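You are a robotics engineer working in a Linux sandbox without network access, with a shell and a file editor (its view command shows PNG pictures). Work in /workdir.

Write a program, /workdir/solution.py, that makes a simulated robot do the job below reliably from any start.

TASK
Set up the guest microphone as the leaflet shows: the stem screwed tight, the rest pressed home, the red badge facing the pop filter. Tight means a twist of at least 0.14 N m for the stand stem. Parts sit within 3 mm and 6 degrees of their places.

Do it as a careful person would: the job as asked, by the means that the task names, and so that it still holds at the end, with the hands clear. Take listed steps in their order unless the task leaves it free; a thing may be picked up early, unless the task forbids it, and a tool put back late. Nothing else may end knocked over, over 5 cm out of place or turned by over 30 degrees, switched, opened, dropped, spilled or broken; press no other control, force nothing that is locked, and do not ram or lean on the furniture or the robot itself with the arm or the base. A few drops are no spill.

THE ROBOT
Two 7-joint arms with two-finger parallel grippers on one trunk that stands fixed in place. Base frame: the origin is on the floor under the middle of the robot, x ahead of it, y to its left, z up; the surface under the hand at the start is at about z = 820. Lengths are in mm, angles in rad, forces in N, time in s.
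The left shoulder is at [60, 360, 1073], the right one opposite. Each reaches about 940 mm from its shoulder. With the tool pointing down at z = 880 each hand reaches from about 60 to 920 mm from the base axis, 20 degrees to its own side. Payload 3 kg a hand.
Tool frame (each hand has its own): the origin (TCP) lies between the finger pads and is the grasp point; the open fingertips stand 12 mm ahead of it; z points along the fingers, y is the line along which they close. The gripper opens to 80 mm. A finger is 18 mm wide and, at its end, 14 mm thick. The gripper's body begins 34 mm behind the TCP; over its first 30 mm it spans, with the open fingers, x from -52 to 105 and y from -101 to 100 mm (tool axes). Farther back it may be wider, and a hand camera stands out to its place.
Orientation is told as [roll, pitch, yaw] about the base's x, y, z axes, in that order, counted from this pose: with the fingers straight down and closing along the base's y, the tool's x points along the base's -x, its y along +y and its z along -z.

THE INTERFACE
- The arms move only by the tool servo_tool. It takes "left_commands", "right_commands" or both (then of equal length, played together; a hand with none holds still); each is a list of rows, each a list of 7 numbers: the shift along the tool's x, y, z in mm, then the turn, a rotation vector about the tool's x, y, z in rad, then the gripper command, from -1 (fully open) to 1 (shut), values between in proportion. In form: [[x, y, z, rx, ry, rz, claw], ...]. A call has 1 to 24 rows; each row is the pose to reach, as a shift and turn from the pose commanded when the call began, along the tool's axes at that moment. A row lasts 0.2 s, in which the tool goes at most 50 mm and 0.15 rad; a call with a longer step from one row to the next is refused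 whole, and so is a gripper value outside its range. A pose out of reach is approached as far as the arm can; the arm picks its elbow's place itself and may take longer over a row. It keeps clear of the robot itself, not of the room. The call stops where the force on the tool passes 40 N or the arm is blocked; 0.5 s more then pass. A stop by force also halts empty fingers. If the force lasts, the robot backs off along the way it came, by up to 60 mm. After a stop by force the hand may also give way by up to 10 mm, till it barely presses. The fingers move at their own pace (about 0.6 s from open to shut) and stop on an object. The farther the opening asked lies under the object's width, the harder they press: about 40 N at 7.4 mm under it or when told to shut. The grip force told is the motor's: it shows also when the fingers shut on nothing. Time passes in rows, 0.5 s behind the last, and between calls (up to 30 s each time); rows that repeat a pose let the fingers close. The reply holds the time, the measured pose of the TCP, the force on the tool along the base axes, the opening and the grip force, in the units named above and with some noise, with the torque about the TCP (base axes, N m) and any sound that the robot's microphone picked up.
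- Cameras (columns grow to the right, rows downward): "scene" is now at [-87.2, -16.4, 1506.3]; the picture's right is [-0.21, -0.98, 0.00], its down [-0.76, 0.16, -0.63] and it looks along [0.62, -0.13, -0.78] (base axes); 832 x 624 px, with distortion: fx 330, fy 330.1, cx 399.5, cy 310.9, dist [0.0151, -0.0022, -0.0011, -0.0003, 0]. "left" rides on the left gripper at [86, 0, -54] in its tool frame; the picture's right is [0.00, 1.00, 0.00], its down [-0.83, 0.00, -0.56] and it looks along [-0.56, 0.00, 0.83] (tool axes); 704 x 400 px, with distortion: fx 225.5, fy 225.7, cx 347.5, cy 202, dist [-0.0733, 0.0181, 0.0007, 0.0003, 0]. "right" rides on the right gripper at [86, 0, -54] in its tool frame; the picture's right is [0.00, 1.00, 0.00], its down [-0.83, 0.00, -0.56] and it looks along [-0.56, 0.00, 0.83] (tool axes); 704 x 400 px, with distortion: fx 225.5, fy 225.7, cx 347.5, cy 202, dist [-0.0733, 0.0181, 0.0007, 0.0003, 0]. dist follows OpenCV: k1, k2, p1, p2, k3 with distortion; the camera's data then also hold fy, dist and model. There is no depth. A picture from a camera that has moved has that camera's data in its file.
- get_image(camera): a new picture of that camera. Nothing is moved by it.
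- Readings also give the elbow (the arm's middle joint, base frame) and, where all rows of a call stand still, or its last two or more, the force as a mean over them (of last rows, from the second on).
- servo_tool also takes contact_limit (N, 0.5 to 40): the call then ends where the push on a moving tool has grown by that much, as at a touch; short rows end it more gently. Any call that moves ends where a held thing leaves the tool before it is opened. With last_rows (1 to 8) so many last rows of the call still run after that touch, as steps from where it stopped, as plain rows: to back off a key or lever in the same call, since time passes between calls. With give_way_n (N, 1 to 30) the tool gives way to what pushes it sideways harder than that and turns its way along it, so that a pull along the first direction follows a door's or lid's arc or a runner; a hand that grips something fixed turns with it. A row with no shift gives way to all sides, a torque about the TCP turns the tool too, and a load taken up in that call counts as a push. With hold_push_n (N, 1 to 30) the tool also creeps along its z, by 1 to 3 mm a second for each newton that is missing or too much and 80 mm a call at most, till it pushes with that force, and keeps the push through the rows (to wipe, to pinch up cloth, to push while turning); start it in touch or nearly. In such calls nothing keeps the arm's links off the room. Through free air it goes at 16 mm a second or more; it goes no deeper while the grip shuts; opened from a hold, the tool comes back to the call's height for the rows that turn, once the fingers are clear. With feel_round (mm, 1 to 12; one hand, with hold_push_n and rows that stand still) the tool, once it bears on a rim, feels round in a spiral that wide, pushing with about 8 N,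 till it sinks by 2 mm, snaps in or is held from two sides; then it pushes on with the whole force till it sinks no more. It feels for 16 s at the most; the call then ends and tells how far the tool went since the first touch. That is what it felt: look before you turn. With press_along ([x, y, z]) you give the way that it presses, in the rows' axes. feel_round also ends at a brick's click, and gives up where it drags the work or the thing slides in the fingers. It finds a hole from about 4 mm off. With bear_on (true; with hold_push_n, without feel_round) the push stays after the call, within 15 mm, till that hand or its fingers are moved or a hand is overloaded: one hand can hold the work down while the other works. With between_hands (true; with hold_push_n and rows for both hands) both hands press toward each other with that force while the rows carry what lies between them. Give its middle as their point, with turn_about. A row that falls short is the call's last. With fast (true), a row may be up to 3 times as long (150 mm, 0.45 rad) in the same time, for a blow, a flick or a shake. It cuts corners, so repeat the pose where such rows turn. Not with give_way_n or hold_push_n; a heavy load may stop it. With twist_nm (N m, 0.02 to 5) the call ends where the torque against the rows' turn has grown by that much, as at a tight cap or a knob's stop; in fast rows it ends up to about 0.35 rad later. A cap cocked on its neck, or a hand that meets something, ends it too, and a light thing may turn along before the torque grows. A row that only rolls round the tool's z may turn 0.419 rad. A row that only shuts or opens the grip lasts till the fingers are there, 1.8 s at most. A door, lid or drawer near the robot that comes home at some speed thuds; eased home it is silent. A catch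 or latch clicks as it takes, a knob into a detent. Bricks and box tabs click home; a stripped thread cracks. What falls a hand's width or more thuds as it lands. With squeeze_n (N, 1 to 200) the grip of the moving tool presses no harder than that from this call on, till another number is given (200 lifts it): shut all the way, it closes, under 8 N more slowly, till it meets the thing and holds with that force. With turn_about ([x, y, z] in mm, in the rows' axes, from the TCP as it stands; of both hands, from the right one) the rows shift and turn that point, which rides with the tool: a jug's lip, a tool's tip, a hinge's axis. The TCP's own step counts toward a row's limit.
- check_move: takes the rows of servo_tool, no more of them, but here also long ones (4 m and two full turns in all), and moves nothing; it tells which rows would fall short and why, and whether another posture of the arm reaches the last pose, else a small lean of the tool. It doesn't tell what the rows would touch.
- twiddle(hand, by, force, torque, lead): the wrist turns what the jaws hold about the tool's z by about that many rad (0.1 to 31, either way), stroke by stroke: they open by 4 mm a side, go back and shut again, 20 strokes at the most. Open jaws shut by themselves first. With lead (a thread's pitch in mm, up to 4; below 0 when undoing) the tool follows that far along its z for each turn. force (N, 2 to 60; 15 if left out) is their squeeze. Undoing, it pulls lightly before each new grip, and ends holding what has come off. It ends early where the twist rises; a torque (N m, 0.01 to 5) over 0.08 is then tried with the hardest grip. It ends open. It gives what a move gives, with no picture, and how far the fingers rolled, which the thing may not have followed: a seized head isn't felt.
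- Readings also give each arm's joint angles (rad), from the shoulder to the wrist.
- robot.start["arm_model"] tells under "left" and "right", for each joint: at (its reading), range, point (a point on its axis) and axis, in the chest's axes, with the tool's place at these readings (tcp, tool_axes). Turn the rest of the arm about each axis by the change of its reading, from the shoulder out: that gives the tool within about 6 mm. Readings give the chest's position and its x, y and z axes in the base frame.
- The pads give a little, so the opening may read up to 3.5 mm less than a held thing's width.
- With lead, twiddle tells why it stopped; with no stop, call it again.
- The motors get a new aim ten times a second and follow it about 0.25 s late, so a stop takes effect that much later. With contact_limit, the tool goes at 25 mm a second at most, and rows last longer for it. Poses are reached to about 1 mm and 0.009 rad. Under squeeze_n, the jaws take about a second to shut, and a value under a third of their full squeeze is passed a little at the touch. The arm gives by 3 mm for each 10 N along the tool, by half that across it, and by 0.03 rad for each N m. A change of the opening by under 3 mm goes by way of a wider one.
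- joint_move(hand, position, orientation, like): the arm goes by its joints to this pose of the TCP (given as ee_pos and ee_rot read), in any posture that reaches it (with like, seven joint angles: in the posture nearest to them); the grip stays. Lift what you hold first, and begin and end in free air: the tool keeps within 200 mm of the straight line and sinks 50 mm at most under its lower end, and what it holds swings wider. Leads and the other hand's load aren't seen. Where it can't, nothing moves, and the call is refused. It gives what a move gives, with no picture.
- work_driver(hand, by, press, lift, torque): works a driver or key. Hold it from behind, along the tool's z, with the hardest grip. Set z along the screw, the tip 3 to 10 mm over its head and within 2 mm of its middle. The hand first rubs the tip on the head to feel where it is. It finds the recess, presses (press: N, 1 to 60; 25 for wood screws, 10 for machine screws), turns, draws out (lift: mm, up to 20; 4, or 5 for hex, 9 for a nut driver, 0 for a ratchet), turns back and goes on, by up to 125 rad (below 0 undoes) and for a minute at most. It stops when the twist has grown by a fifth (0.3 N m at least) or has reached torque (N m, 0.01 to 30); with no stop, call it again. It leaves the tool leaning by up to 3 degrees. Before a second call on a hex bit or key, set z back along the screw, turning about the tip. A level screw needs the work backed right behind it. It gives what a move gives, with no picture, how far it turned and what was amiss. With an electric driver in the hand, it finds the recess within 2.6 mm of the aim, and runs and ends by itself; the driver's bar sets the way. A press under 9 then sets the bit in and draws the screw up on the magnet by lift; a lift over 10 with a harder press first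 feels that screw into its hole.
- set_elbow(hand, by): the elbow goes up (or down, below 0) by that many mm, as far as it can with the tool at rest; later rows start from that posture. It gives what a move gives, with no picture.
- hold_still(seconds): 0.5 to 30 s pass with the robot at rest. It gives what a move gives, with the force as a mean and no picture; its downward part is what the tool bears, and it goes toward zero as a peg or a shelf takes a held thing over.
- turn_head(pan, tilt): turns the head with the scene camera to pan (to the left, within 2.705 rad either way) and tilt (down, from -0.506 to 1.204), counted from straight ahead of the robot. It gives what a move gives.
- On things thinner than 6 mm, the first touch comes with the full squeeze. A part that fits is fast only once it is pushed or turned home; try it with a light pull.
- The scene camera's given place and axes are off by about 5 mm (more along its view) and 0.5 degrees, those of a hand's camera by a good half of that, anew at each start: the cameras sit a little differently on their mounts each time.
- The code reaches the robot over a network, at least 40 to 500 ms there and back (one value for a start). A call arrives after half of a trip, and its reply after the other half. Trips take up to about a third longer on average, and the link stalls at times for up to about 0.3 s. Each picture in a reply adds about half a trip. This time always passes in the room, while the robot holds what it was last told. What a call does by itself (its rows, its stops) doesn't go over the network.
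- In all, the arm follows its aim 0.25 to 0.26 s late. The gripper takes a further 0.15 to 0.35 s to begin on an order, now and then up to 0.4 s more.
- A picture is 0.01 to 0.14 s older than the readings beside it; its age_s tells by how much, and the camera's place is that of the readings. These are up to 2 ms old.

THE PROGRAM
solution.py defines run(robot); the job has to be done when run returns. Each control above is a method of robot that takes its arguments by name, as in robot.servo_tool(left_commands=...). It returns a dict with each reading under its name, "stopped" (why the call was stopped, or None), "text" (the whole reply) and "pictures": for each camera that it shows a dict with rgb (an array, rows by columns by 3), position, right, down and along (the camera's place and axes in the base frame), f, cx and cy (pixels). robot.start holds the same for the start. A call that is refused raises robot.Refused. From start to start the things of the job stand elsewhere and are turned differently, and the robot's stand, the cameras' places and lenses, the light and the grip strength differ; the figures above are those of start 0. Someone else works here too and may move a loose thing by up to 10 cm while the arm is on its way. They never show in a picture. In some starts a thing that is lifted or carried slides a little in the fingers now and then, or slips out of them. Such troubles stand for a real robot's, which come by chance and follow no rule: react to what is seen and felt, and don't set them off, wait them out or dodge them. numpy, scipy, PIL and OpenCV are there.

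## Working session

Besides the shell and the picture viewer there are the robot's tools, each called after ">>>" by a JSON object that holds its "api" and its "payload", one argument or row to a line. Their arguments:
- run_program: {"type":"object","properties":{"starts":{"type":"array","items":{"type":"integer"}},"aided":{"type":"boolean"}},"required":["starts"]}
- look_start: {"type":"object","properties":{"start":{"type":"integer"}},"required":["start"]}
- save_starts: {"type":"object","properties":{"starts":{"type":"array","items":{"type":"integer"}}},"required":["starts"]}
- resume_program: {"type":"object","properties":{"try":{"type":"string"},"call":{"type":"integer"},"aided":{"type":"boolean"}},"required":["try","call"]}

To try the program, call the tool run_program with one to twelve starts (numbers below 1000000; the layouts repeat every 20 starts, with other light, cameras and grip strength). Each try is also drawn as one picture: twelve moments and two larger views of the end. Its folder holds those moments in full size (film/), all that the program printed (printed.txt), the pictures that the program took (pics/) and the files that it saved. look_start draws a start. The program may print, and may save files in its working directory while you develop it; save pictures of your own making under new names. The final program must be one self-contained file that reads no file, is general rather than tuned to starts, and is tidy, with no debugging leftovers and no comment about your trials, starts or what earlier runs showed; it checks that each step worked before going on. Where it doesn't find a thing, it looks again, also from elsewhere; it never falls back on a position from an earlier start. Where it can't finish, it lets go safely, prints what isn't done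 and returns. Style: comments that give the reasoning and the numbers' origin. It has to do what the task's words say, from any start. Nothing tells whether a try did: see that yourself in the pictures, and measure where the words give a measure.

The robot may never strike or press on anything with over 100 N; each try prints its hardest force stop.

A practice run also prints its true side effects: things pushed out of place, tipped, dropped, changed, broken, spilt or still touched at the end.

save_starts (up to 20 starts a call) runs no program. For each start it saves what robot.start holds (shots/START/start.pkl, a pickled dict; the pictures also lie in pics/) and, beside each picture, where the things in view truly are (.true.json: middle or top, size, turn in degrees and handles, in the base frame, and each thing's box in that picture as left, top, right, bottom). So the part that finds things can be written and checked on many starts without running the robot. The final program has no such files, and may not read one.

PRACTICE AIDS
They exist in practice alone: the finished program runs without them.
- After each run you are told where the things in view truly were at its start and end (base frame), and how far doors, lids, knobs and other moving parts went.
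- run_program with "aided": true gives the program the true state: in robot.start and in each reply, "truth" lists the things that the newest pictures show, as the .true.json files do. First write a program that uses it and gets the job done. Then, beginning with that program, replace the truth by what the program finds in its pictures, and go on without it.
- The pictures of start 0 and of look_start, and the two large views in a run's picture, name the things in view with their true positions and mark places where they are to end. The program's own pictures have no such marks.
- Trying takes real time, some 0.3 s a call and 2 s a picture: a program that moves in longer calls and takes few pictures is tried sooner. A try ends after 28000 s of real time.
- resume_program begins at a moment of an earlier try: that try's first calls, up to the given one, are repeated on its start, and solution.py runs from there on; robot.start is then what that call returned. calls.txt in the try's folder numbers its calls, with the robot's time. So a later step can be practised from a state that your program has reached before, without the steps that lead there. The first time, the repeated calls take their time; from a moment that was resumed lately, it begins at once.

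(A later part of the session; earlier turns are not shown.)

>>> {"api": "run_program", "payload": {
  "starts": [240,241,242,243,244,245,246,247,248,249],
  "aided": false
}}

```text
start 240: the program ran to its end; ended at 584 s after 282 calls; force stops 0; side effects: none; picture: runs/054_start240/film.png
truly, at the start (base frame, mm): guest microphone middle [403.0, -289.0, 884.0], turned -73.0 degrees; stand stem middle [358.0, -223.0, 855.0], turned -69.0 degrees; shock mount middle [526.0, -36.0, 845.0], turned -77.0 degrees; foam hood middle [414.0, -388.0, 851.0], turned 108.0 degrees; pop filter middle [462.0, 80.0, 827.0], turned -90.0 degrees; spray bottle trigger middle [222.0, -645.0, 1045.0], turned to -0.0 degrees (shut 0.0, open 20.0); mug middle [315.0, -660.0, 867.0], turned 110.0 degrees; spray bottle middle [185.0, -645.0, 955.0], turned -180.0 degrees; microphone foot middle [470.0, -165.0, 845.0], turned -90.0 degrees; teaspoon middle [420.0, 220.0, 827.0], turned -5.0 degrees; tumbler middle [700.0, 0.0, 1368.0], turned -90.0 degrees; tumbler middle [700.0, 100.0, 1368.0], turned -90.0 degrees; script sheet middle [455.0, -720.0, 820.0], its own corners [[369.0, -815.0, 820.0], [516.0, -833.0, 821.0], [541.0, -625.0, 820.0], [394.0, -607.0, 820.0]], 100% lying open; mug middle [430.0, 320.0, 867.0], turned 180.0 degrees; on air switch middle [808.0, -515.0, 1120.0], turned to -0.0 degrees (shut 0.0, open 24.0); water jug middle [630.0, 230.0, 925.0], turned -90.0 degrees
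truly, at the end (base frame, mm): guest microphone middle [470.0, -164.0, 988.0], turned -89.0 degrees; stand stem middle [470.0, -165.0, 882.0], turned 19.0 degrees; shock mount middle [470.0, -165.0, 929.0], turned -77.0 degrees; foam hood middle [470.0, -164.0, 1034.0], turned 98.0 degrees; pop filter middle [414.0, -165.0, 954.0], turned -91.0 degrees; mug middle [430.0, 320.0, 867.0], turned 180.0 degrees; spray bottle trigger middle [222.0, -645.0, 1045.0], turned to -0.0 degrees (shut 0.0, open 20.0); teaspoon middle [420.0, 220.0, 827.0], turned -5.0 degrees; kettle switch middle [563.0, 513.0, 858.0], turned to 0.0 degrees (shut 0.0, open 14.0); water jug middle [630.0, 230.0, 925.0], turned -90.0 degrees; microphone foot middle [470.0, -165.0, 845.0], turned -90.0 degrees; mug middle [685.0, 455.0, 1369.0], turned -110.0 degrees; spray bottle middle [185.0, -645.0, 955.0], turned -180.0 degrees; kettle middle [660.0, 537.0, 934.0], turned -90.0 degrees; mug middle [315.0, -660.0, 867.0], turned 110.0 degrees; succulent middle [710.0, -230.0, 1374.0], turned -90.0 degrees
truly, parts that move: spray bottle trigger turns from 0 (shut) to 20 (open) degrees: -0 at the start, -0 to -0 on the way, -0 at the end; on air switch turns from 0 (shut) to 24 (open) degrees: -0 at the start, -0 to -0 on the way, -0 at the end; kettle lid turns from 0 (shut) to 82 (open) degrees: -0 at the start, -0 to -0 on the way, -0 at the end; kettle switch turns from 0 (shut) to 14 (open) degrees: 0 at the start, 0 to 0 on the way, 0 at the end; cards drawer slides from 0 (shut) to 300 (open) mm: 0 at the start, 0 to 0 on the way, 0 at the end; cleaning drawer slides from 0 (shut) to 300 (open) mm: 0 at the start, 0 to 0 on the way, 0 at the end; stationery drawer slides from 0 (shut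) to 300 (open) mm: 0 at the start, 0 to 0 on the way, 0 at the end
The microphone is set up.

start 241: the program ran to its end; ended at 551 s after 279 calls; force stops 0; side effects: none; picture: runs/054_start241/film.png
truly, at the start (base frame, mm): guest microphone middle [392.0, -263.0, 884.0], turned -100.0 degrees; stand stem middle [359.0, 56.0, 855.0], turned 56.0 degrees; shock mount middle [535.0, -218.0, 845.0], turned -82.0 degrees; foam hood middle [497.0, -305.0, 851.0], turned -86.0 degrees; pop filter middle [476.0, 184.0, 827.0], turned -89.0 degrees; microphone foot middle [470.0, -65.0, 845.0], turned -90.0 degrees; leaflet middle [699.0, -65.0, 953.0], turned -90.0 degrees; teaspoon middle [420.0, 320.0, 827.0], turned -5.0 degrees; water jug middle [630.0, 330.0, 925.0], turned -90.0 degrees; mug middle [315.0, -560.0, 867.0], turned 110.0 degrees; mug middle [430.0, 420.0, 867.0], turned 180.0 degrees; script sheet middle [455.0, -620.0, 820.0], its own corners [[369.0, -715.0, 820.0], [516.0, -733.0, 821.0], [541.0, -525.0, 820.0], [394.0, -507.0, 820.0]], 100% lying open; cards drawer middle [463.0, -36.0, 691.0], slid to 0.0 (shut 0.0, open 300.0); spray bottle middle [185.0, -545.0, 955.0], turned -180.0 degrees
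truly, at the end (base frame, mm): guest microphone middle [469.0, -65.0, 988.0], turned -91.0 degrees; stand stem middle [469.0, -65.0, 882.0], turned 105.0 degrees; shock mount middle [469.0, -65.0, 929.0], turned -103.0 degrees; foam hood middle [469.0, -65.0, 1034.0], turned -76.0 degrees; pop filter middle [413.0, -65.0, 954.0], turned -92.0 degrees; mug middle [430.0, 420.0, 867.0], turned 180.0 degrees; teaspoon middle [420.0, 320.0, 827.0], turned -5.0 degrees; spray bottle middle [185.0, -545.0, 955.0], turned -180.0 degrees; mug middle [315.0, -560.0, 867.0], turned 110.0 degrees; water jug middle [630.0, 330.0, 925.0], turned -90.0 degrees; script sheet middle [455.0, -620.0, 820.0], its own corners [[369.0, -715.0, 820.0], [516.0, -733.0, 821.0], [541.0, -525.0, 820.0], [394.0, -507.0, 820.0]], 100% lying open; kettle switch middle [563.0, 613.0, 858.0], turned to 0.0 degrees (shut 0.0, open 14.0); coaster middle [305.0, -675.0, 823.0], turned -73.0 degrees
truly, parts that move: cards drawer slides from 0 (shut) to 300 (open) mm: 0 at the start, 0 to 0 on the way, 0 at the end; kettle switch turns from 0 (shut) to 14 (open) degrees: 0 at the start, 0 to 0 on the way, 0 at the end; kettle lid turns from 0 (shut) to 82 (open) degrees: -0 at the start, -0 to -0 on the way, -0 at the end; cleaning drawer slides from 0 (shut) to 300 (open) mm: 0 at the start, 0 to 0 on the way, 0 at the end; stationery drawer slides from 0 (shut) to 300 (open) mm: 0 at the start, 0 to 0 on the way, 0 at the end; on air switch turns from 0 (shut) to 24 (open) degrees: -0 at the start, -0 to -0 on the way, -0 at the end
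The microphone is set up.

start 242: the program ran to its end; ended at 799 s after 348 calls; force stops 0; side effects: none; picture: runs/054_start242/film.png
truly, at the start (base frame, mm): guest microphone middle [639.0, -248.0, 884.0], turned -27.0 degrees; stand stem middle [606.0, 45.0, 855.0], turned 83.0 degrees; shock mount middle [760.0, 63.0, 845.0], turned 106.0 degrees; foam hood middle [774.0, -226.0, 851.0], turned -142.0 degrees; pop filter middle [700.0, 178.0, 827.0], turned -92.0 degrees; spray bottle trigger middle [472.0, -545.0, 1045.0], turned to -0.0 degrees (shut 0.0, open 20.0); teaspoon middle [670.0, 320.0, 827.0], turned -5.0 degrees; mug middle [680.0, 420.0, 867.0], turned 180.0 degrees; spray bottle middle [435.0, -545.0, 955.0], turned -180.0 degrees; water jug middle [880.0, 330.0, 925.0], turned -90.0 degrees; microphone foot middle [720.0, -65.0, 845.0], turned -90.0 degrees; mug middle [565.0, -560.0, 867.0], turned 110.0 degrees; tumbler middle [430.0, -635.0, 866.0], turned -90.0 degrees; tumbler middle [950.0, 200.0, 1368.0], turned -90.0 degrees
truly, at the end (base frame, mm): guest microphone middle [719.0, -65.0, 988.0], turned -90.0 degrees; stand stem middle [720.0, -65.0, 882.0], turned 131.0 degrees; shock mount middle [720.0, -65.0, 929.0], turned 44.0 degrees; foam hood middle [719.0, -65.0, 1034.0], turned -147.0 degrees; pop filter middle [664.0, -65.0, 954.0], turned -90.0 degrees; spray bottle trigger middle [472.0, -545.0, 1045.0], turned to -0.0 degrees (shut 0.0, open 20.0); spray bottle middle [435.0, -545.0, 955.0], turned -180.0 degrees; mug middle [565.0, -560.0, 867.0], turned 110.0 degrees; tumbler middle [430.0, -635.0, 866.0], turned -90.0 degrees; mug middle [680.0, 420.0, 867.0], turned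 180.0 degrees; cleaning cloth middle [253.0, -627.0, 821.0], its own corners [[143.0, -527.0, 821.0], [156.0, -734.0, 821.0], [355.0, -723.0, 821.0], [342.0, -517.0, 822.0]], 100% lying open; teaspoon middle [670.0, 320.0, 827.0], turned -5.0 degrees
truly, parts that move: spray bottle trigger turns from 0 (shut) to 20 (open) degrees: -0 at the start, -0 to -0 on the way, -0 at the end; cards drawer slides from 0 (shut) to 300 (open) mm: 0 at the start, 0 to 0 on the way, 0 at the end; on air switch turns from 0 (shut) to 24 (open) degrees: -0 at the start, -0 to -0 on the way, -0 at the end; cleaning drawer slides from 0 (shut) to 300 (open) mm: 0 at the start, 0 to 0 on the way, 0 at the end; stationery drawer slides from 0 (shut) to 300 (open) mm: 0 at the start, 0 to 0 on the way, 0 at the end
Trying again: the shock mount is not where it was.
Trying again: the pop filter is not firmly in the fingers.
The microphone is set up.

start 243: the program ran to its end; ended at 548 s after 284 calls; force stops 0; side effects: none; picture: runs/054_start243/film.png
truly, at the start (base frame, mm): guest microphone middle [410.0, -200.0, 884.0], turned 90.0 degrees; stand stem middle [455.0, 51.0, 855.0], turned -125.0 degrees; shock mount middle [555.0, 67.0, 845.0], turned -85.0 degrees; foam hood middle [540.0, -239.0, 851.0], turned 121.0 degrees; pop filter middle [459.0, 175.0, 827.0], turned -86.0 degrees; water jug middle [630.0, 330.0, 925.0], turned -90.0 degrees; teaspoon middle [420.0, 320.0, 827.0], turned -5.0 degrees; leaflet middle [702.0, -42.0, 953.0], turned -90.0 degrees; microphone foot middle [470.0, -65.0, 845.0], turned -90.0 degrees; mug middle [430.0, 420.0, 867.0], turned 180.0 degrees; spray bottle trigger middle [222.0, -545.0, 1045.0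], turned to -0.0 degrees (shut 0.0, open 20.0); kettle base plug middle [808.0, 480.0, 980.0], turned -90.0 degrees; cards drawer middle [463.0, -36.0, 691.0], slid to 0.0 (shut 0.0, open 300.0)
truly, at the end (base frame, mm): guest microphone middle [470.0, -65.0, 988.0], turned -90.0 degrees; stand stem middle [470.0, -65.0, 882.0], turned -28.0 degrees; shock mount middle [470.0, -65.0, 929.0], turned -84.0 degrees; foam hood middle [470.0, -65.0, 1034.0], turned 131.0 degrees; pop filter middle [414.0, -65.0, 954.0], turned -91.0 degrees; spray bottle trigger middle [222.0, -545.0, 1045.0], turned to -0.0 degrees (shut 0.0, open 20.0); mug middle [430.0, 420.0, 867.0], turned 180.0 degrees; teaspoon middle [420.0, 320.0, 827.0], turned -5.0 degrees; water jug middle [630.0, 330.0, 925.0], turned -90.0 degrees; spray bottle middle [185.0, -545.0, 955.0], turned -180.0 degrees; mug middle [315.0, -560.0, 867.0], turned 110.0 degrees; script sheet middle [455.0, -620.0, 820.0], its own corners [[369.0, -715.0, 820.0], [516.0, -733.0, 821.0], [541.0, -525.0, 820.0], [394.0, -507.0, 820.0]], 100% lying open; kettle switch middle [563.0, 613.0, 858.0], turned to 0.0 degrees (shut 0.0, open 14.0); on air switch middle [808.0, -415.0, 1120.0], turned to -0.0 degrees (shut 0.0, open 24.0); tumbler middle [180.0, -635.0, 866.0], turned -90.0 degrees; coaster middle [305.0, -675.0, 823.0], turned -73.0 degrees
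truly, parts that move: spray bottle trigger turns from 0 (shut) to 20 (open) degrees: -0 at the start, -0 to -0 on the way, -0 at the end; cards drawer slides from 0 (shut) to 300 (open) mm: 0 at the start, 0 to 0 on the way, 0 at the end; kettle switch turns from 0 (shut) to 14 (open) degrees: 0 at the start, 0 to 0 on the way, 0 at the end; kettle lid turns from 0 (shut) to 82 (open) degrees: -0 at the start, -0 to -0 on the way, -0 at the end; on air switch turns from 0 (shut) to 24 (open) degrees: -0 at the start, -0 to -0 on the way, -0 at the end; cleaning drawer slides from 0 (shut) to 300 (open) mm: 0 at the start, 0 to 0 on the way, 0 at the end; stationery drawer slides from 0 (shut) to 300 (open) mm: 0 at the start, 0 to 0 on the way, 0 at the end
The microphone is set up.

start 244: the program ran to its end; ended at 560 s after 277 calls; force stops 0; side effects: none; picture: runs/054_start244/film.png
truly, at the start (base frame, mm): guest microphone middle [669.0, -214.0, 884.0], turned 99.0 degrees; stand stem middle [552.0, 78.0, 855.0], turned -49.0 degrees; shock mount middle [636.0, 71.0, 845.0], turned 98.0 degrees; foam hood middle [546.0, -193.0, 851.0], turned -27.0 degrees; pop filter middle [598.0, 183.0, 827.0], turned -89.0 degrees; teaspoon middle [570.0, 320.0, 827.0], turned -5.0 degrees; microphone foot middle [620.0, -65.0, 845.0], turned -90.0 degrees; spray bottle trigger middle [372.0, -545.0, 1045.0], turned to -0.0 degrees (shut 0.0, open 20.0); mug middle [580.0, 420.0, 867.0], turned 180.0 degrees; water jug middle [780.0, 330.0, 925.0], turned -90.0 degrees; mug middle [465.0, -560.0, 867.0], turned 110.0 degrees; spray bottle middle [335.0, -545.0, 955.0], turned -180.0 degrees; leaflet middle [847.0, -68.0, 953.0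], turned -89.0 degrees; tumbler middle [850.0, 200.0, 1368.0], turned -90.0 degrees; tumbler middle [850.0, 100.0, 1368.0], turned -90.0 degrees; succulent middle [860.0, -130.0, 1374.0], turned -90.0 degrees
truly, at the end (base frame, mm): guest microphone middle [619.0, -66.0, 988.0], turned -90.0 degrees; stand stem middle [619.0, -65.0, 882.0], turned -9.0 degrees; shock mount middle [619.0, -65.0, 929.0], turned 68.0 degrees; foam hood middle [619.0, -66.0, 1034.0], turned -42.0 degrees; pop filter middle [563.0, -65.0, 954.0], turned -90.0 degrees; spray bottle trigger middle [372.0, -545.0, 1045.0], turned to -0.0 degrees (shut 0.0, open 20.0); spray bottle middle [335.0, -545.0, 955.0], turned -180.0 degrees; mug middle [465.0, -560.0, 867.0], turned 110.0 degrees; mug middle [580.0, 420.0, 867.0], turned 180.0 degrees; teaspoon middle [570.0, 320.0, 827.0], turned -5.0 degrees; tumbler middle [330.0, -635.0, 866.0], turned -90.0 degrees; coaster middle [455.0, -675.0, 823.0], turned -73.0 degrees
truly, parts that move: spray bottle trigger turns from 0 (shut) to 20 (open) degrees: -0 at the start, -0 to -0 on the way, -0 at the end; cards drawer slides from 0 (shut) to 300 (open) mm: 0 at the start, 0 to 0 on the way, 0 at the end; on air switch turns from 0 (shut) to 24 (open) degrees: -0 at the start, -0 to -0 on the way, -0 at the end; cleaning drawer slides from 0 (shut) to 300 (open) mm: 0 at the start, 0 to 0 on the way, 0 at the end; stationery drawer slides from 0 (shut) to 300 (open) mm: 0 at the start, 0 to 0 on the way, 0 at the end
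The microphone is set up.

start 245: the program ran to its end; ended at 729 s after 405 calls; force stops 0; side effects: none; picture: runs/054_start245/film.png
truly, at the start (base frame, mm): guest microphone middle [424.0, 59.0, 884.0], turned -172.0 degrees; stand stem middle [409.0, -73.0, 855.0], turned 70.0 degrees; shock mount middle [518.0, 66.0, 845.0], turned -102.0 degrees; foam hood middle [569.0, -184.0, 851.0], turned -86.0 degrees; pop filter middle [523.0, 171.0, 827.0], turned -86.0 degrees; water jug middle [680.0, 330.0, 925.0], turned -90.0 degrees; leaflet middle [744.0, 10.0, 953.0], turned -90.0 degrees; teaspoon middle [470.0, 320.0, 827.0], turned -5.0 degrees; tumbler middle [750.0, 200.0, 1368.0], turned -90.0 degrees; tumbler middle [750.0, 100.0, 1368.0], turned -90.0 degrees; mug middle [480.0, 420.0, 867.0], turned 180.0 degrees; microphone foot middle [520.0, -65.0, 845.0], turned -90.0 degrees; succulent middle [760.0, -130.0, 1374.0], turned -90.0 degrees; mug middle [780.0, 370.0, 1369.0], turned 140.0 degrees; kettle base plug middle [858.0, 480.0, 980.0], turned -90.0 degrees; spray bottle trigger middle [272.0, -545.0, 1045.0], turned to -0.0 degrees (shut 0.0, open 20.0)
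truly, at the end (base frame, mm): guest microphone middle [519.0, -65.0, 988.0], turned -91.0 degrees; stand stem middle [519.0, -64.0, 882.0], turned 94.0 degrees; shock mount middle [519.0, -64.0, 929.0], turned -62.0 degrees; foam hood middle [519.0, -65.0, 1034.0], turned -76.0 degrees; pop filter middle [463.0, -65.0, 954.0], turned -90.0 degrees; spray bottle trigger middle [272.0, -545.0, 1045.0], turned to -0.0 degrees (shut 0.0, open 20.0); mug middle [480.0, 420.0, 867.0], turned 180.0 degrees; spray bottle middle [235.0, -545.0, 955.0], turned -180.0 degrees; mug middle [365.0, -560.0, 867.0], turned 110.0 degrees; teaspoon middle [470.0, 320.0, 827.0], turned -5.0 degrees; water jug middle [680.0, 330.0, 925.0], turned -90.0 degrees; tumbler middle [230.0, -635.0, 866.0], turned -90.0 degrees; script sheet middle [505.0, -620.0, 820.0], its own corners [[419.0, -715.0, 820.0], [566.0, -733.0, 821.0], [591.0, -525.0, 820.0], [444.0, -507.0, 820.0]], 100% lying open; coaster middle [355.0, -675.0, 823.0], turned -73.0 degrees; kettle switch middle [613.0, 613.0, 858.0], turned to 0.0 degrees (shut 0.0, open 14.0)
truly, parts that move: spray bottle trigger turns from 0 (shut) to 20 (open) degrees: -0 at the start, -0 to -0 on the way, -0 at the end; kettle switch turns from 0 (shut) to 14 (open) degrees: 0 at the start, 0 to 0 on the way, 0 at the end; kettle lid turns from 0 (shut) to 82 (open) degrees: -0 at the start, -0 to -0 on the way, -0 at the end; cards drawer slides from 0 (shut) to 300 (open) mm: 0 at the start, 0 to 0 on the way, 0 at the end; on air switch turns from 0 (shut) to 24 (open) degrees: -0 at the start, -0 to -0 on the way, -0 at the end; cleaning drawer slides from 0 (shut) to 300 (open) mm: 0 at the start, 0 to 0 on the way, 0 at the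 end; stationery drawer slides from 0 (shut) to 300 (open) mm: 0 at the start, 0 to 0 on the way, 0 at the end
Trying again: the stem is not firmly in the fingers.
Trying again: the microphone is not firmly in the fingers.
Trying again: the pop filter is not firmly in the fingers.
The microphone is set up.

start 246: the program ran to its end; ended at 679 s after 313 calls; force stops 0; side effects: none; picture: runs/054_start246/film.png
truly, at the start (base frame, mm): guest microphone middle [393.0, -377.0, 884.0], turned 178.0 degrees; stand stem middle [364.0, -184.0, 855.0], turned 52.0 degrees; shock mount middle [526.0, -39.0, 845.0], turned -75.0 degrees; foam hood middle [470.0, -340.0, 851.0], turned 120.0 degrees; pop filter middle [466.0, 68.0, 827.0], turned -95.0 degrees; spray bottle trigger middle [222.0, -645.0, 1045.0], turned to -0.0 degrees (shut 0.0, open 20.0); teaspoon middle [420.0, 220.0, 827.0], turned -5.0 degrees; microphone foot middle [470.0, -165.0, 845.0], turned -90.0 degrees; water jug middle [630.0, 230.0, 925.0], turned -90.0 degrees; on air switch middle [808.0, -515.0, 1120.0], turned to -0.0 degrees (shut 0.0, open 24.0); mug middle [315.0, -660.0, 867.0], turned 110.0 degrees; mug middle [430.0, 320.0, 867.0], turned 180.0 degrees; spray bottle middle [185.0, -645.0, 955.0], turned -180.0 degrees; leaflet middle [699.0, -165.0, 953.0], turned -90.0 degrees; script sheet middle [455.0, -720.0, 820.0], its own corners [[369.0, -815.0, 820.0], [516.0, -833.0, 821.0], [541.0, -625.0, 820.0], [394.0, -607.0, 820.0]], 100% lying open
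truly, at the end (base frame, mm): guest microphone middle [470.0, -166.0, 988.0], turned -91.0 degrees; stand stem middle [470.0, -165.0, 882.0], turned 102.0 degrees; shock mount middle [470.0, -165.0, 929.0], turned -105.0 degrees; foam hood middle [470.0, -166.0, 1034.0], turned 110.0 degrees; pop filter middle [414.0, -165.0, 954.0], turned -91.0 degrees; mug middle [430.0, 320.0, 867.0], turned 180.0 degrees; spray bottle trigger middle [222.0, -645.0, 1045.0], turned to -0.0 degrees (shut 0.0, open 20.0); teaspoon middle [420.0, 220.0, 827.0], turned -5.0 degrees; kettle switch middle [563.0, 513.0, 858.0], turned to 0.0 degrees (shut 0.0, open 14.0); water jug middle [630.0, 230.0, 925.0], turned -90.0 degrees; microphone foot middle [470.0, -165.0, 845.0], turned -90.0 degrees; spray bottle middle [185.0, -645.0, 955.0], turned -180.0 degrees; kettle middle [660.0, 537.0, 934.0], turned -90.0 degrees; mug middle [315.0, -660.0, 867.0], turned 110.0 degrees; leaflet middle [699.0, -165.0, 953.0], turned -90.0 degrees; kettle base plug middle [808.0, 380.0, 980.0], turned -90.0 degrees
truly, parts that move: spray bottle trigger turns from 0 (shut) to 20 (open) degrees: -0 at the start, -0 to -0 on the way, -0 at the end; on air switch turns from 0 (shut) to 24 (open) degrees: -0 at the start, -0 to -0 on the way, -0 at the end; kettle lid turns from 0 (shut) to 82 (open) degrees: -0 at the start, -0 to -0 on the way, -0 at the end; kettle switch turns from 0 (shut) to 14 (open) degrees: 0 at the start, 0 to 0 on the way, 0 at the end; cards drawer slides from 0 (shut) to 300 (open) mm: 0 at the start, 0 to 0 on the way, 0 at the end; cleaning drawer slides from 0 (shut) to 300 (open) mm: 0 at the start, 0 to 0 on the way, 0 at the end; stationery drawer slides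 from 0 (shut) to 300 (open) mm: 0 at the start, 0 to 0 on the way, 0 at the end
Trying again: the pop filter is not firmly in the fingers.
The microphone is set up.

start 247: the program ran to its end; ended at 763 s after 421 calls; force stops 0; side effects: none; picture: runs/054_start247/film.png
truly, at the start (base frame, mm): guest microphone middle [468.0, -194.0, 884.0], turned 22.0 degrees; stand stem middle [507.0, 74.0, 855.0], turned -126.0 degrees; shock mount middle [593.0, 77.0, 845.0], turned 0.0 degrees; foam hood middle [586.0, -209.0, 851.0], turned 26.0 degrees; pop filter middle [505.0, 183.0, 827.0], turned -91.0 degrees; water jug middle [680.0, 330.0, 925.0], turned -90.0 degrees; teaspoon middle [470.0, 320.0, 827.0], turned -5.0 degrees; mug middle [480.0, 420.0, 867.0], turned 180.0 degrees; microphone foot middle [520.0, -65.0, 845.0], turned -90.0 degrees; leaflet middle [754.0, -93.0, 953.0], turned -90.0 degrees; succulent middle [760.0, -130.0, 1374.0], turned -90.0 degrees; tumbler middle [750.0, 200.0, 1368.0], turned -90.0 degrees; tumbler middle [750.0, 100.0, 1368.0], turned -90.0 degrees; mug middle [780.0, 370.0, 1369.0], turned 140.0 degrees; kettle base plug middle [858.0, 480.0, 980.0], turned -90.0 degrees; spray bottle trigger middle [272.0, -545.0, 1045.0], turned to -0.0 degrees (shut 0.0, open 20.0)
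truly, at the end (base frame, mm): guest microphone middle [520.0, -66.0, 988.0], turned -90.0 degrees; stand stem middle [520.0, -65.0, 882.0], turned 83.0 degrees; shock mount middle [520.0, -65.0, 929.0], turned 19.0 degrees; foam hood middle [520.0, -66.0, 1034.0], turned 36.0 degrees; pop filter middle [464.0, -65.0, 954.0], turned -91.0 degrees; spray bottle trigger middle [272.0, -545.0, 1045.0], turned to -0.0 degrees (shut 0.0, open 20.0); mug middle [480.0, 420.0, 867.0], turned 180.0 degrees; spray bottle middle [235.0, -545.0, 955.0], turned 180.0 degrees; mug middle [365.0, -560.0, 867.0], turned 110.0 degrees; teaspoon middle [470.0, 320.0, 827.0], turned -5.0 degrees; water jug middle [680.0, 330.0, 925.0], turned -90.0 degrees; tumbler middle [230.0, -635.0, 866.0], turned -90.0 degrees; script sheet middle [505.0, -620.0, 820.0], its own corners [[419.0, -715.0, 820.0], [565.0, -733.0, 821.0], [591.0, -525.0, 820.0], [444.0, -507.0, 820.0]], 100% lying open; coaster middle [355.0, -675.0, 823.0], turned -73.0 degrees; kettle switch middle [614.0, 612.0, 858.0], turned to 0.0 degrees (shut 0.0, open 14.0)
truly, parts that move: spray bottle trigger turns from 0 (shut) to 20 (open) degrees: -0 at the start, -0 to -0 on the way, -0 at the end; kettle switch turns from 0 (shut) to 14 (open) degrees: 0 at the start, 0 to 0 on the way, 0 at the end; kettle lid turns from 0 (shut) to 82 (open) degrees: -0 at the start, -0 to -0 on the way, -0 at the end; cards drawer slides from 0 (shut) to 300 (open) mm: 0 at the start, 0 to 0 on the way, 0 at the end; on air switch turns from 0 (shut) to 24 (open) degrees: -0 at the start, -0 to -0 on the way, -0 at the end; cleaning drawer slides from 0 (shut) to 300 (open) mm: 0 at the start, 0 to 0 on the way, 0 at the end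; stationery drawer slides from 0 (shut) to 300 (open) mm: 0 at the start, 0 to 0 on the way, 0 at the end
Trying again: the stem is not firmly in the fingers.
Trying again: the stem is not firmly in the fingers.
Trying again: the pop filter is not firmly in the fingers.
The microphone is set up.

start 248: the program ran to its end; ended at 673 s after 282 calls; force stops 0; side effects: none; picture: runs/054_start248/film.png
truly, at the start (base frame, mm): guest microphone middle [323.0, -276.0, 884.0], turned 1.0 degrees; stand stem middle [346.0, -170.0, 855.0], turned 120.0 degrees; shock mount middle [496.0, 68.0, 845.0], turned -64.0 degrees; foam hood middle [488.0, -203.0, 851.0], turned 97.0 degrees; pop filter middle [397.0, 190.0, 827.0], turned -96.0 degrees; on air switch middle [758.0, -415.0, 1120.0], turned to -0.0 degrees (shut 0.0, open 24.0); leaflet middle [649.0, -65.0, 953.0], turned -90.0 degrees; microphone foot middle [420.0, -65.0, 845.0], turned -90.0 degrees; water jug middle [580.0, 330.0, 925.0], turned -90.0 degrees; teaspoon middle [370.0, 320.0, 827.0], turned -5.0 degrees
truly, at the end (base frame, mm): guest microphone middle [419.0, -65.0, 988.0], turned -89.0 degrees; stand stem middle [419.0, -65.0, 882.0], turned -125.0 degrees; shock mount middle [419.0, -65.0, 929.0], turned -64.0 degrees; foam hood middle [419.0, -65.0, 1034.0], turned 107.0 degrees; pop filter middle [363.0, -65.0, 954.0], turned -91.0 degrees; mug middle [380.0, 420.0, 867.0], turned 180.0 degrees; spray bottle trigger middle [172.0, -545.0, 1045.0], turned to -0.0 degrees (shut 0.0, open 20.0); water jug middle [580.0, 330.0, 925.0], turned -90.0 degrees; teaspoon middle [370.0, 320.0, 827.0], turned -5.0 degrees; mug middle [265.0, -560.0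, 867.0], turned 110.0 degrees; spray bottle middle [135.0, -545.0, 955.0], turned -180.0 degrees; on air switch middle [758.0, -415.0, 1120.0], turned to -0.0 degrees (shut 0.0, open 24.0); kettle lid middle [611.0, 665.0, 1035.0], turned to -0.0 degrees (shut 0.0, open 82.0); kettle switch middle [513.0, 613.0, 858.0], turned to 0.0 degrees (shut 0.0, open 14.0); script sheet middle [405.0, -620.0, 820.0], its own corners [[319.0, -715.0, 820.0], [466.0, -733.0, 821.0], [491.0, -525.0, 820.0], [344.0, -507.0, 820.0]], 100% lying open; kettle base plug middle [758.0, 480.0, 980.0], turned -90.0 degrees
truly, parts that move: on air switch turns from 0 (shut) to 24 (open) degrees: -0 at the start, -0 to -0 on the way, -0 at the end; kettle lid turns from 0 (shut) to 82 (open) degrees: -0 at the start, -0 to -0 on the way, -0 at the end; kettle switch turns from 0 (shut) to 14 (open) degrees: 0 at the start, 0 to 0 on the way, 0 at the end; spray bottle trigger turns from 0 (shut) to 20 (open) degrees: -0 at the start, -0 to -0 on the way, -0 at the end; cards drawer slides from 0 (shut) to 300 (open) mm: 0 at the start, 0 to 0 on the way, 0 at the end; cleaning drawer slides from 0 (shut) to 300 (open) mm: 0 at the start, 0 to 0 on the way, 0 at the end; stationery drawer slides from 0 (shut) to 300 (open) mm: 0 at the start, 0 to 0 on the way, 0 at the end
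The microphone is set up.

start 249: the program ran to its end; ended at 609 s after 332 calls; force stops 0; side effects: none; picture: runs/054_start249/film.png
truly, at the start (base frame, mm): guest microphone middle [504.0, -203.0, 884.0], turned 150.0 degrees; stand stem middle [526.0, 44.0, 855.0], turned 20.0 degrees; shock mount middle [599.0, 65.0, 845.0], turned -91.0 degrees; foam hood middle [610.0, -229.0, 851.0], turned -92.0 degrees; pop filter middle [584.0, 186.0, 827.0], turned -90.0 degrees; microphone foot middle [570.0, -65.0, 845.0], turned -90.0 degrees; water jug middle [730.0, 330.0, 925.0], turned -90.0 degrees; tumbler middle [800.0, 200.0, 1368.0], turned -90.0 degrees; teaspoon middle [520.0, 320.0, 827.0], turned -5.0 degrees; mug middle [530.0, 420.0, 867.0], turned 180.0 degrees; tumbler middle [800.0, 100.0, 1368.0], turned -90.0 degrees; leaflet middle [800.0, -102.0, 953.0], turned -89.0 degrees; spray bottle trigger middle [322.0, -545.0, 1045.0], turned to -0.0 degrees (shut 0.0, open 20.0); mug middle [830.0, 370.0, 1369.0], turned 140.0 degrees; cards drawer middle [563.0, -36.0, 691.0], slid to 0.0 (shut 0.0, open 300.0); mug middle [415.0, -560.0, 867.0], turned 110.0 degrees
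truly, at the end (base frame, mm): guest microphone middle [569.0, -65.0, 988.0], turned -94.0 degrees; stand stem middle [569.0, -65.0, 882.0], turned 54.0 degrees; shock mount middle [569.0, -65.0, 929.0], turned -116.0 degrees; foam hood middle [569.0, -65.0, 1034.0], turned -82.0 degrees; pop filter middle [513.0, -65.0, 954.0], turned -91.0 degrees; spray bottle trigger middle [322.0, -545.0, 1045.0], turned to -0.0 degrees (shut 0.0, open 20.0); spray bottle middle [285.0, -545.0, 955.0], turned 180.0 degrees; mug middle [530.0, 420.0, 867.0], turned 180.0 degrees; mug middle [415.0, -560.0, 867.0], turned 110.0 degrees; teaspoon middle [520.0, 320.0, 827.0], turned -5.0 degrees; tumbler middle [280.0, -635.0, 866.0], turned -90.0 degrees; water jug middle [730.0, 330.0, 925.0], turned -90.0 degrees; coaster middle [405.0, -675.0, 823.0], turned -73.0 degrees; script sheet middle [555.0, -620.0, 820.0], its own corners [[469.0, -715.0, 820.0], [615.0, -733.0, 821.0], [641.0, -525.0, 820.0], [494.0, -507.0, 820.0]], 100% lying open
truly, parts that move: spray bottle trigger turns from 0 (shut) to 20 (open) degrees: -0 at the start, -0 to -0 on the way, -0 at the end; cards drawer slides from 0 (shut) to 300 (open) mm: 0 at the start, 0 to 0 on the way, 0 at the end; on air switch turns from 0 (shut) to 24 (open) degrees: -0 at the start, -0 to -0 on the way, -0 at the end; cleaning drawer slides from 0 (shut) to 300 (open) mm: 0 at the start, 0 to 0 on the way, 0 at the end; stationery drawer slides from 0 (shut) to 300 (open) mm: 0 at the start, 0 to 0 on the way, 0 at the end
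Trying again: the microphone is not firmly in the fingers.
The microphone is set up.
```

```bash
cd /workdir && for f in $(ls -d runs/0[2-4]*_start{9,29,49,69,109,209} 2>/dev/null); do [ -f $f/trace.txt ] && { echo == $f; grep -E "(measure_held.*microphone|inspect microphone|pick microphone|track microphone)" $f/trace.txt | cut -c1-210; }; done | tail -30; echo; grep -h "inspect microphone" runs/0[34]*/trace.txt | sed 's/.*spin \(-\?[0-9.]*\) T\[[^]]*\] y\(-\?[0-9]*\).*y\(-\?[0-9]*\) t.*/\1 \2 \3/' | awk '{printf "(%s %d) ", $1, $2-$3}'
```

```text
 393.5  inspect microphone #170 L41 False off [-0.7 -0.9 -0.1] tilt 0.1 spin -4.3 T[570 -65 988] y-94 t0 foot T[570 -66 845] y-90 t0
 426.1   track microphone  #188 L48 microphone at [569.2 -65.2 989.2] tilt 0.7 spin 179.9 T[570 -65 988] y-94 t0 sup 0.27 pres 0.94
 430.3   track microphone  #191 L49 microphone at [569.2 -65.2 989.2] tilt 0.7 spin -157.9 T[570 -65 988] y-94 t0 sup 0.68 pres 0.89
 436.9   track microphone  #196 L50 microphone at [569.2 -65.2 989.2] tilt 0.7 spin -157.9 T[570 -65 988] y-94 t0 sup 0.68 pres 0.74
 441.9  pick microphone #200 L50 True right yaw 16 pitch 90 w 35.5 g 43 clear 58
 444.4  measure_held right #203 L51 off [ 1.4 -0.8 49.2] tilt 0.9 spin -25.2 in hand [-1.1 -0.1 -1.9] microphone at [ 568.7  -65.5 1037.2] tilt 0.9 spin 154.7 T[569 -66 1035] y-116 t1
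 447.3  measure_held right #206 L52 off [-0.4  0.  36.3] tilt 0.3 spin 0.1 in hand [-0.9 -0.1 -2.1] microphone at [ 569.3  -65.7 1024.3] tilt 0.3 spin -180.0 T[570 -65 1022] y-91 t0
 462.6  inspect microphone #214 L54 True off [-0.  -0.   0.2] tilt 0.0 spin -3.1 T[570 -65 988] y-91 t0 foot T[570 -66 845] y-90 t0
== runs/032_start49
== runs/033_start69
 464.9   track microphone  #192 L45 microphone at [ 504.  -202.7  883.8] tilt 0.0 spin -0.1 T[504 -203 884] y150 t0 sup 0.74 pres 0.92
 469.5   track microphone  #194 L46 microphone at [ 503.3 -204.   883.8] tilt 0.0 spin -0.0 T[504 -203 884] y150 t0 sup 0.71 pres 0.54
 473.2   track microphone  #197 L47 microphone at [ 503.4 -203.5  883.8] tilt 0.0 spin 64.0 T[504 -203 884] y150 t0 sup 0.76 pres 1.00
 478.6   track microphone  #200 L48 microphone at [ 503.1 -203.5  883.8] tilt 0.0 spin 64.0 T[504 -203 884] y150 t0 sup 0.73 pres 0.63
 484.7  pick microphone #204 L48 True right yaw -74 pitch 90 w 35.8 g 38 clear 36
 485.8   measure_held right #206 L49 off [ 67.9 138.8 -78.3] tilt 0.4 spin -120.4 in hand [-0.3 -0.4 -0.9] microphone at [ 502.5 -205.3  909.5] tilt 0.4 spin 59.9 T[503 -204 909] y150 t0 sup 0.81
 556.0   track microphone  #235 L56 microphone at [ 595.1 -170.3  842.8] tilt 89.4 spin -95.4 T[596 -171 841] y86 t87 sup 0.62 pres 0.90
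 564.0   track microphone  #240 L57 microphone at [ 594.4 -170.   842.8] tilt 89.4 spin -95.2 T[596 -171 841] y86 t87 sup 0.62 pres 0.73
 570.2  pick microphone #244 L57 MAKESHIFT left yaw 172 pitch -10 w 35.2 g 38 clear -3
 643.3   track microphone  #276 L64 microphone at [ 477.5 -209.1  883.8] tilt 0.0 spin -0.0 T[476 -210 884] y153 t0 sup 0.80 pres 0.92
 647.9   track microphone  #278 L65 microphone at [ 476.2 -210.5  883.8] tilt 0.0 spin -0.0 T[476 -210 884] y153 t0 sup 0.74 pres 0.54
 652.0   track microphone  #281 L66 microphone at [ 475.9 -209.4  883.8] tilt 0.0 spin 67.5 T[476 -210 884] y153 t0 sup 0.73 pres 0.93
 659.6   track microphone  #286 L67 microphone at [ 475.9 -209.5  883.8] tilt 0.0 spin 67.5 T[476 -210 884] y153 t0 sup 0.69 pres 0.59
 665.5  pick microphone #290 L67 True right yaw -76 pitch 90 w 35.7 g 38 clear 57
 666.6   measure_held right #292 L68 off [ 94.5 144.7 -76.8] tilt 0.6 spin -116.6 in hand [-1.6 -0.4 -2.1] microphone at [ 475.5 -210.9  910.9] tilt 0.6 spin 63.4 T[476 -210 910] y153 t0 sup 0.82
 673.4  measure_held right #295 L69 off [-0.2 -1.5 59.5] tilt 0.4 spin 0.4 in hand [-0.9 -0.4 -0.8] microphone at [ 569.3  -64.7 1047.3] tilt 0.4 spin -179.5 T[569 -64 1047] y-91 t0 sup 0.78
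 678.1  measure_held right #299 L70 off [-1.   0.7 35.7] tilt 0.3 spin -0.3 in hand [-1.1 -0.4 -0.9] microphone at [ 570.2  -66.3 1023.5] tilt 0.3 spin 179.7 T[570 -66 1023] y-92 t0 sup 0.82
 681.1  measure_held right #302 L71 off [ 0.1  0.5 35.9] tilt 0.2 spin 0.2 in hand [-1.2 -0.4 -0.8] microphone at [ 569.4  -66.3 1023.7] tilt 0.2 spin -179.8 T[569 -66 1024] y-91 t0 sup 0.82
 696.9  inspect microphone #310 L73 True off [0.4 0.  0.7] tilt 0.4 spin -1.0 T[569 -65 988] y-91 t0 foot T[570 -66 845] y-90 t0
== runs/036_start69

(0.3 0) (0.7 0) (-3.7 -2) (-0.8 -1) (1.9 2) (-4.3 -4) (-3.1 -1) (-1.8 0) (1.1 0) (1.1 -1) (-1.8 -2) (2.2 2) (-1.2 0) (-0.6 1) (0.5 1) (0.4 1) (-0.3 0) (2.0 0) (-1.3 -1) (-3.5 -2) (2.6 2) (-1.0 -1) (2.7 2) (-2.7 -2) (0.4 1) (0.2 1) (0.3 1) (-0.1 -1) (-1.8 -1) (1.4 1) 
```

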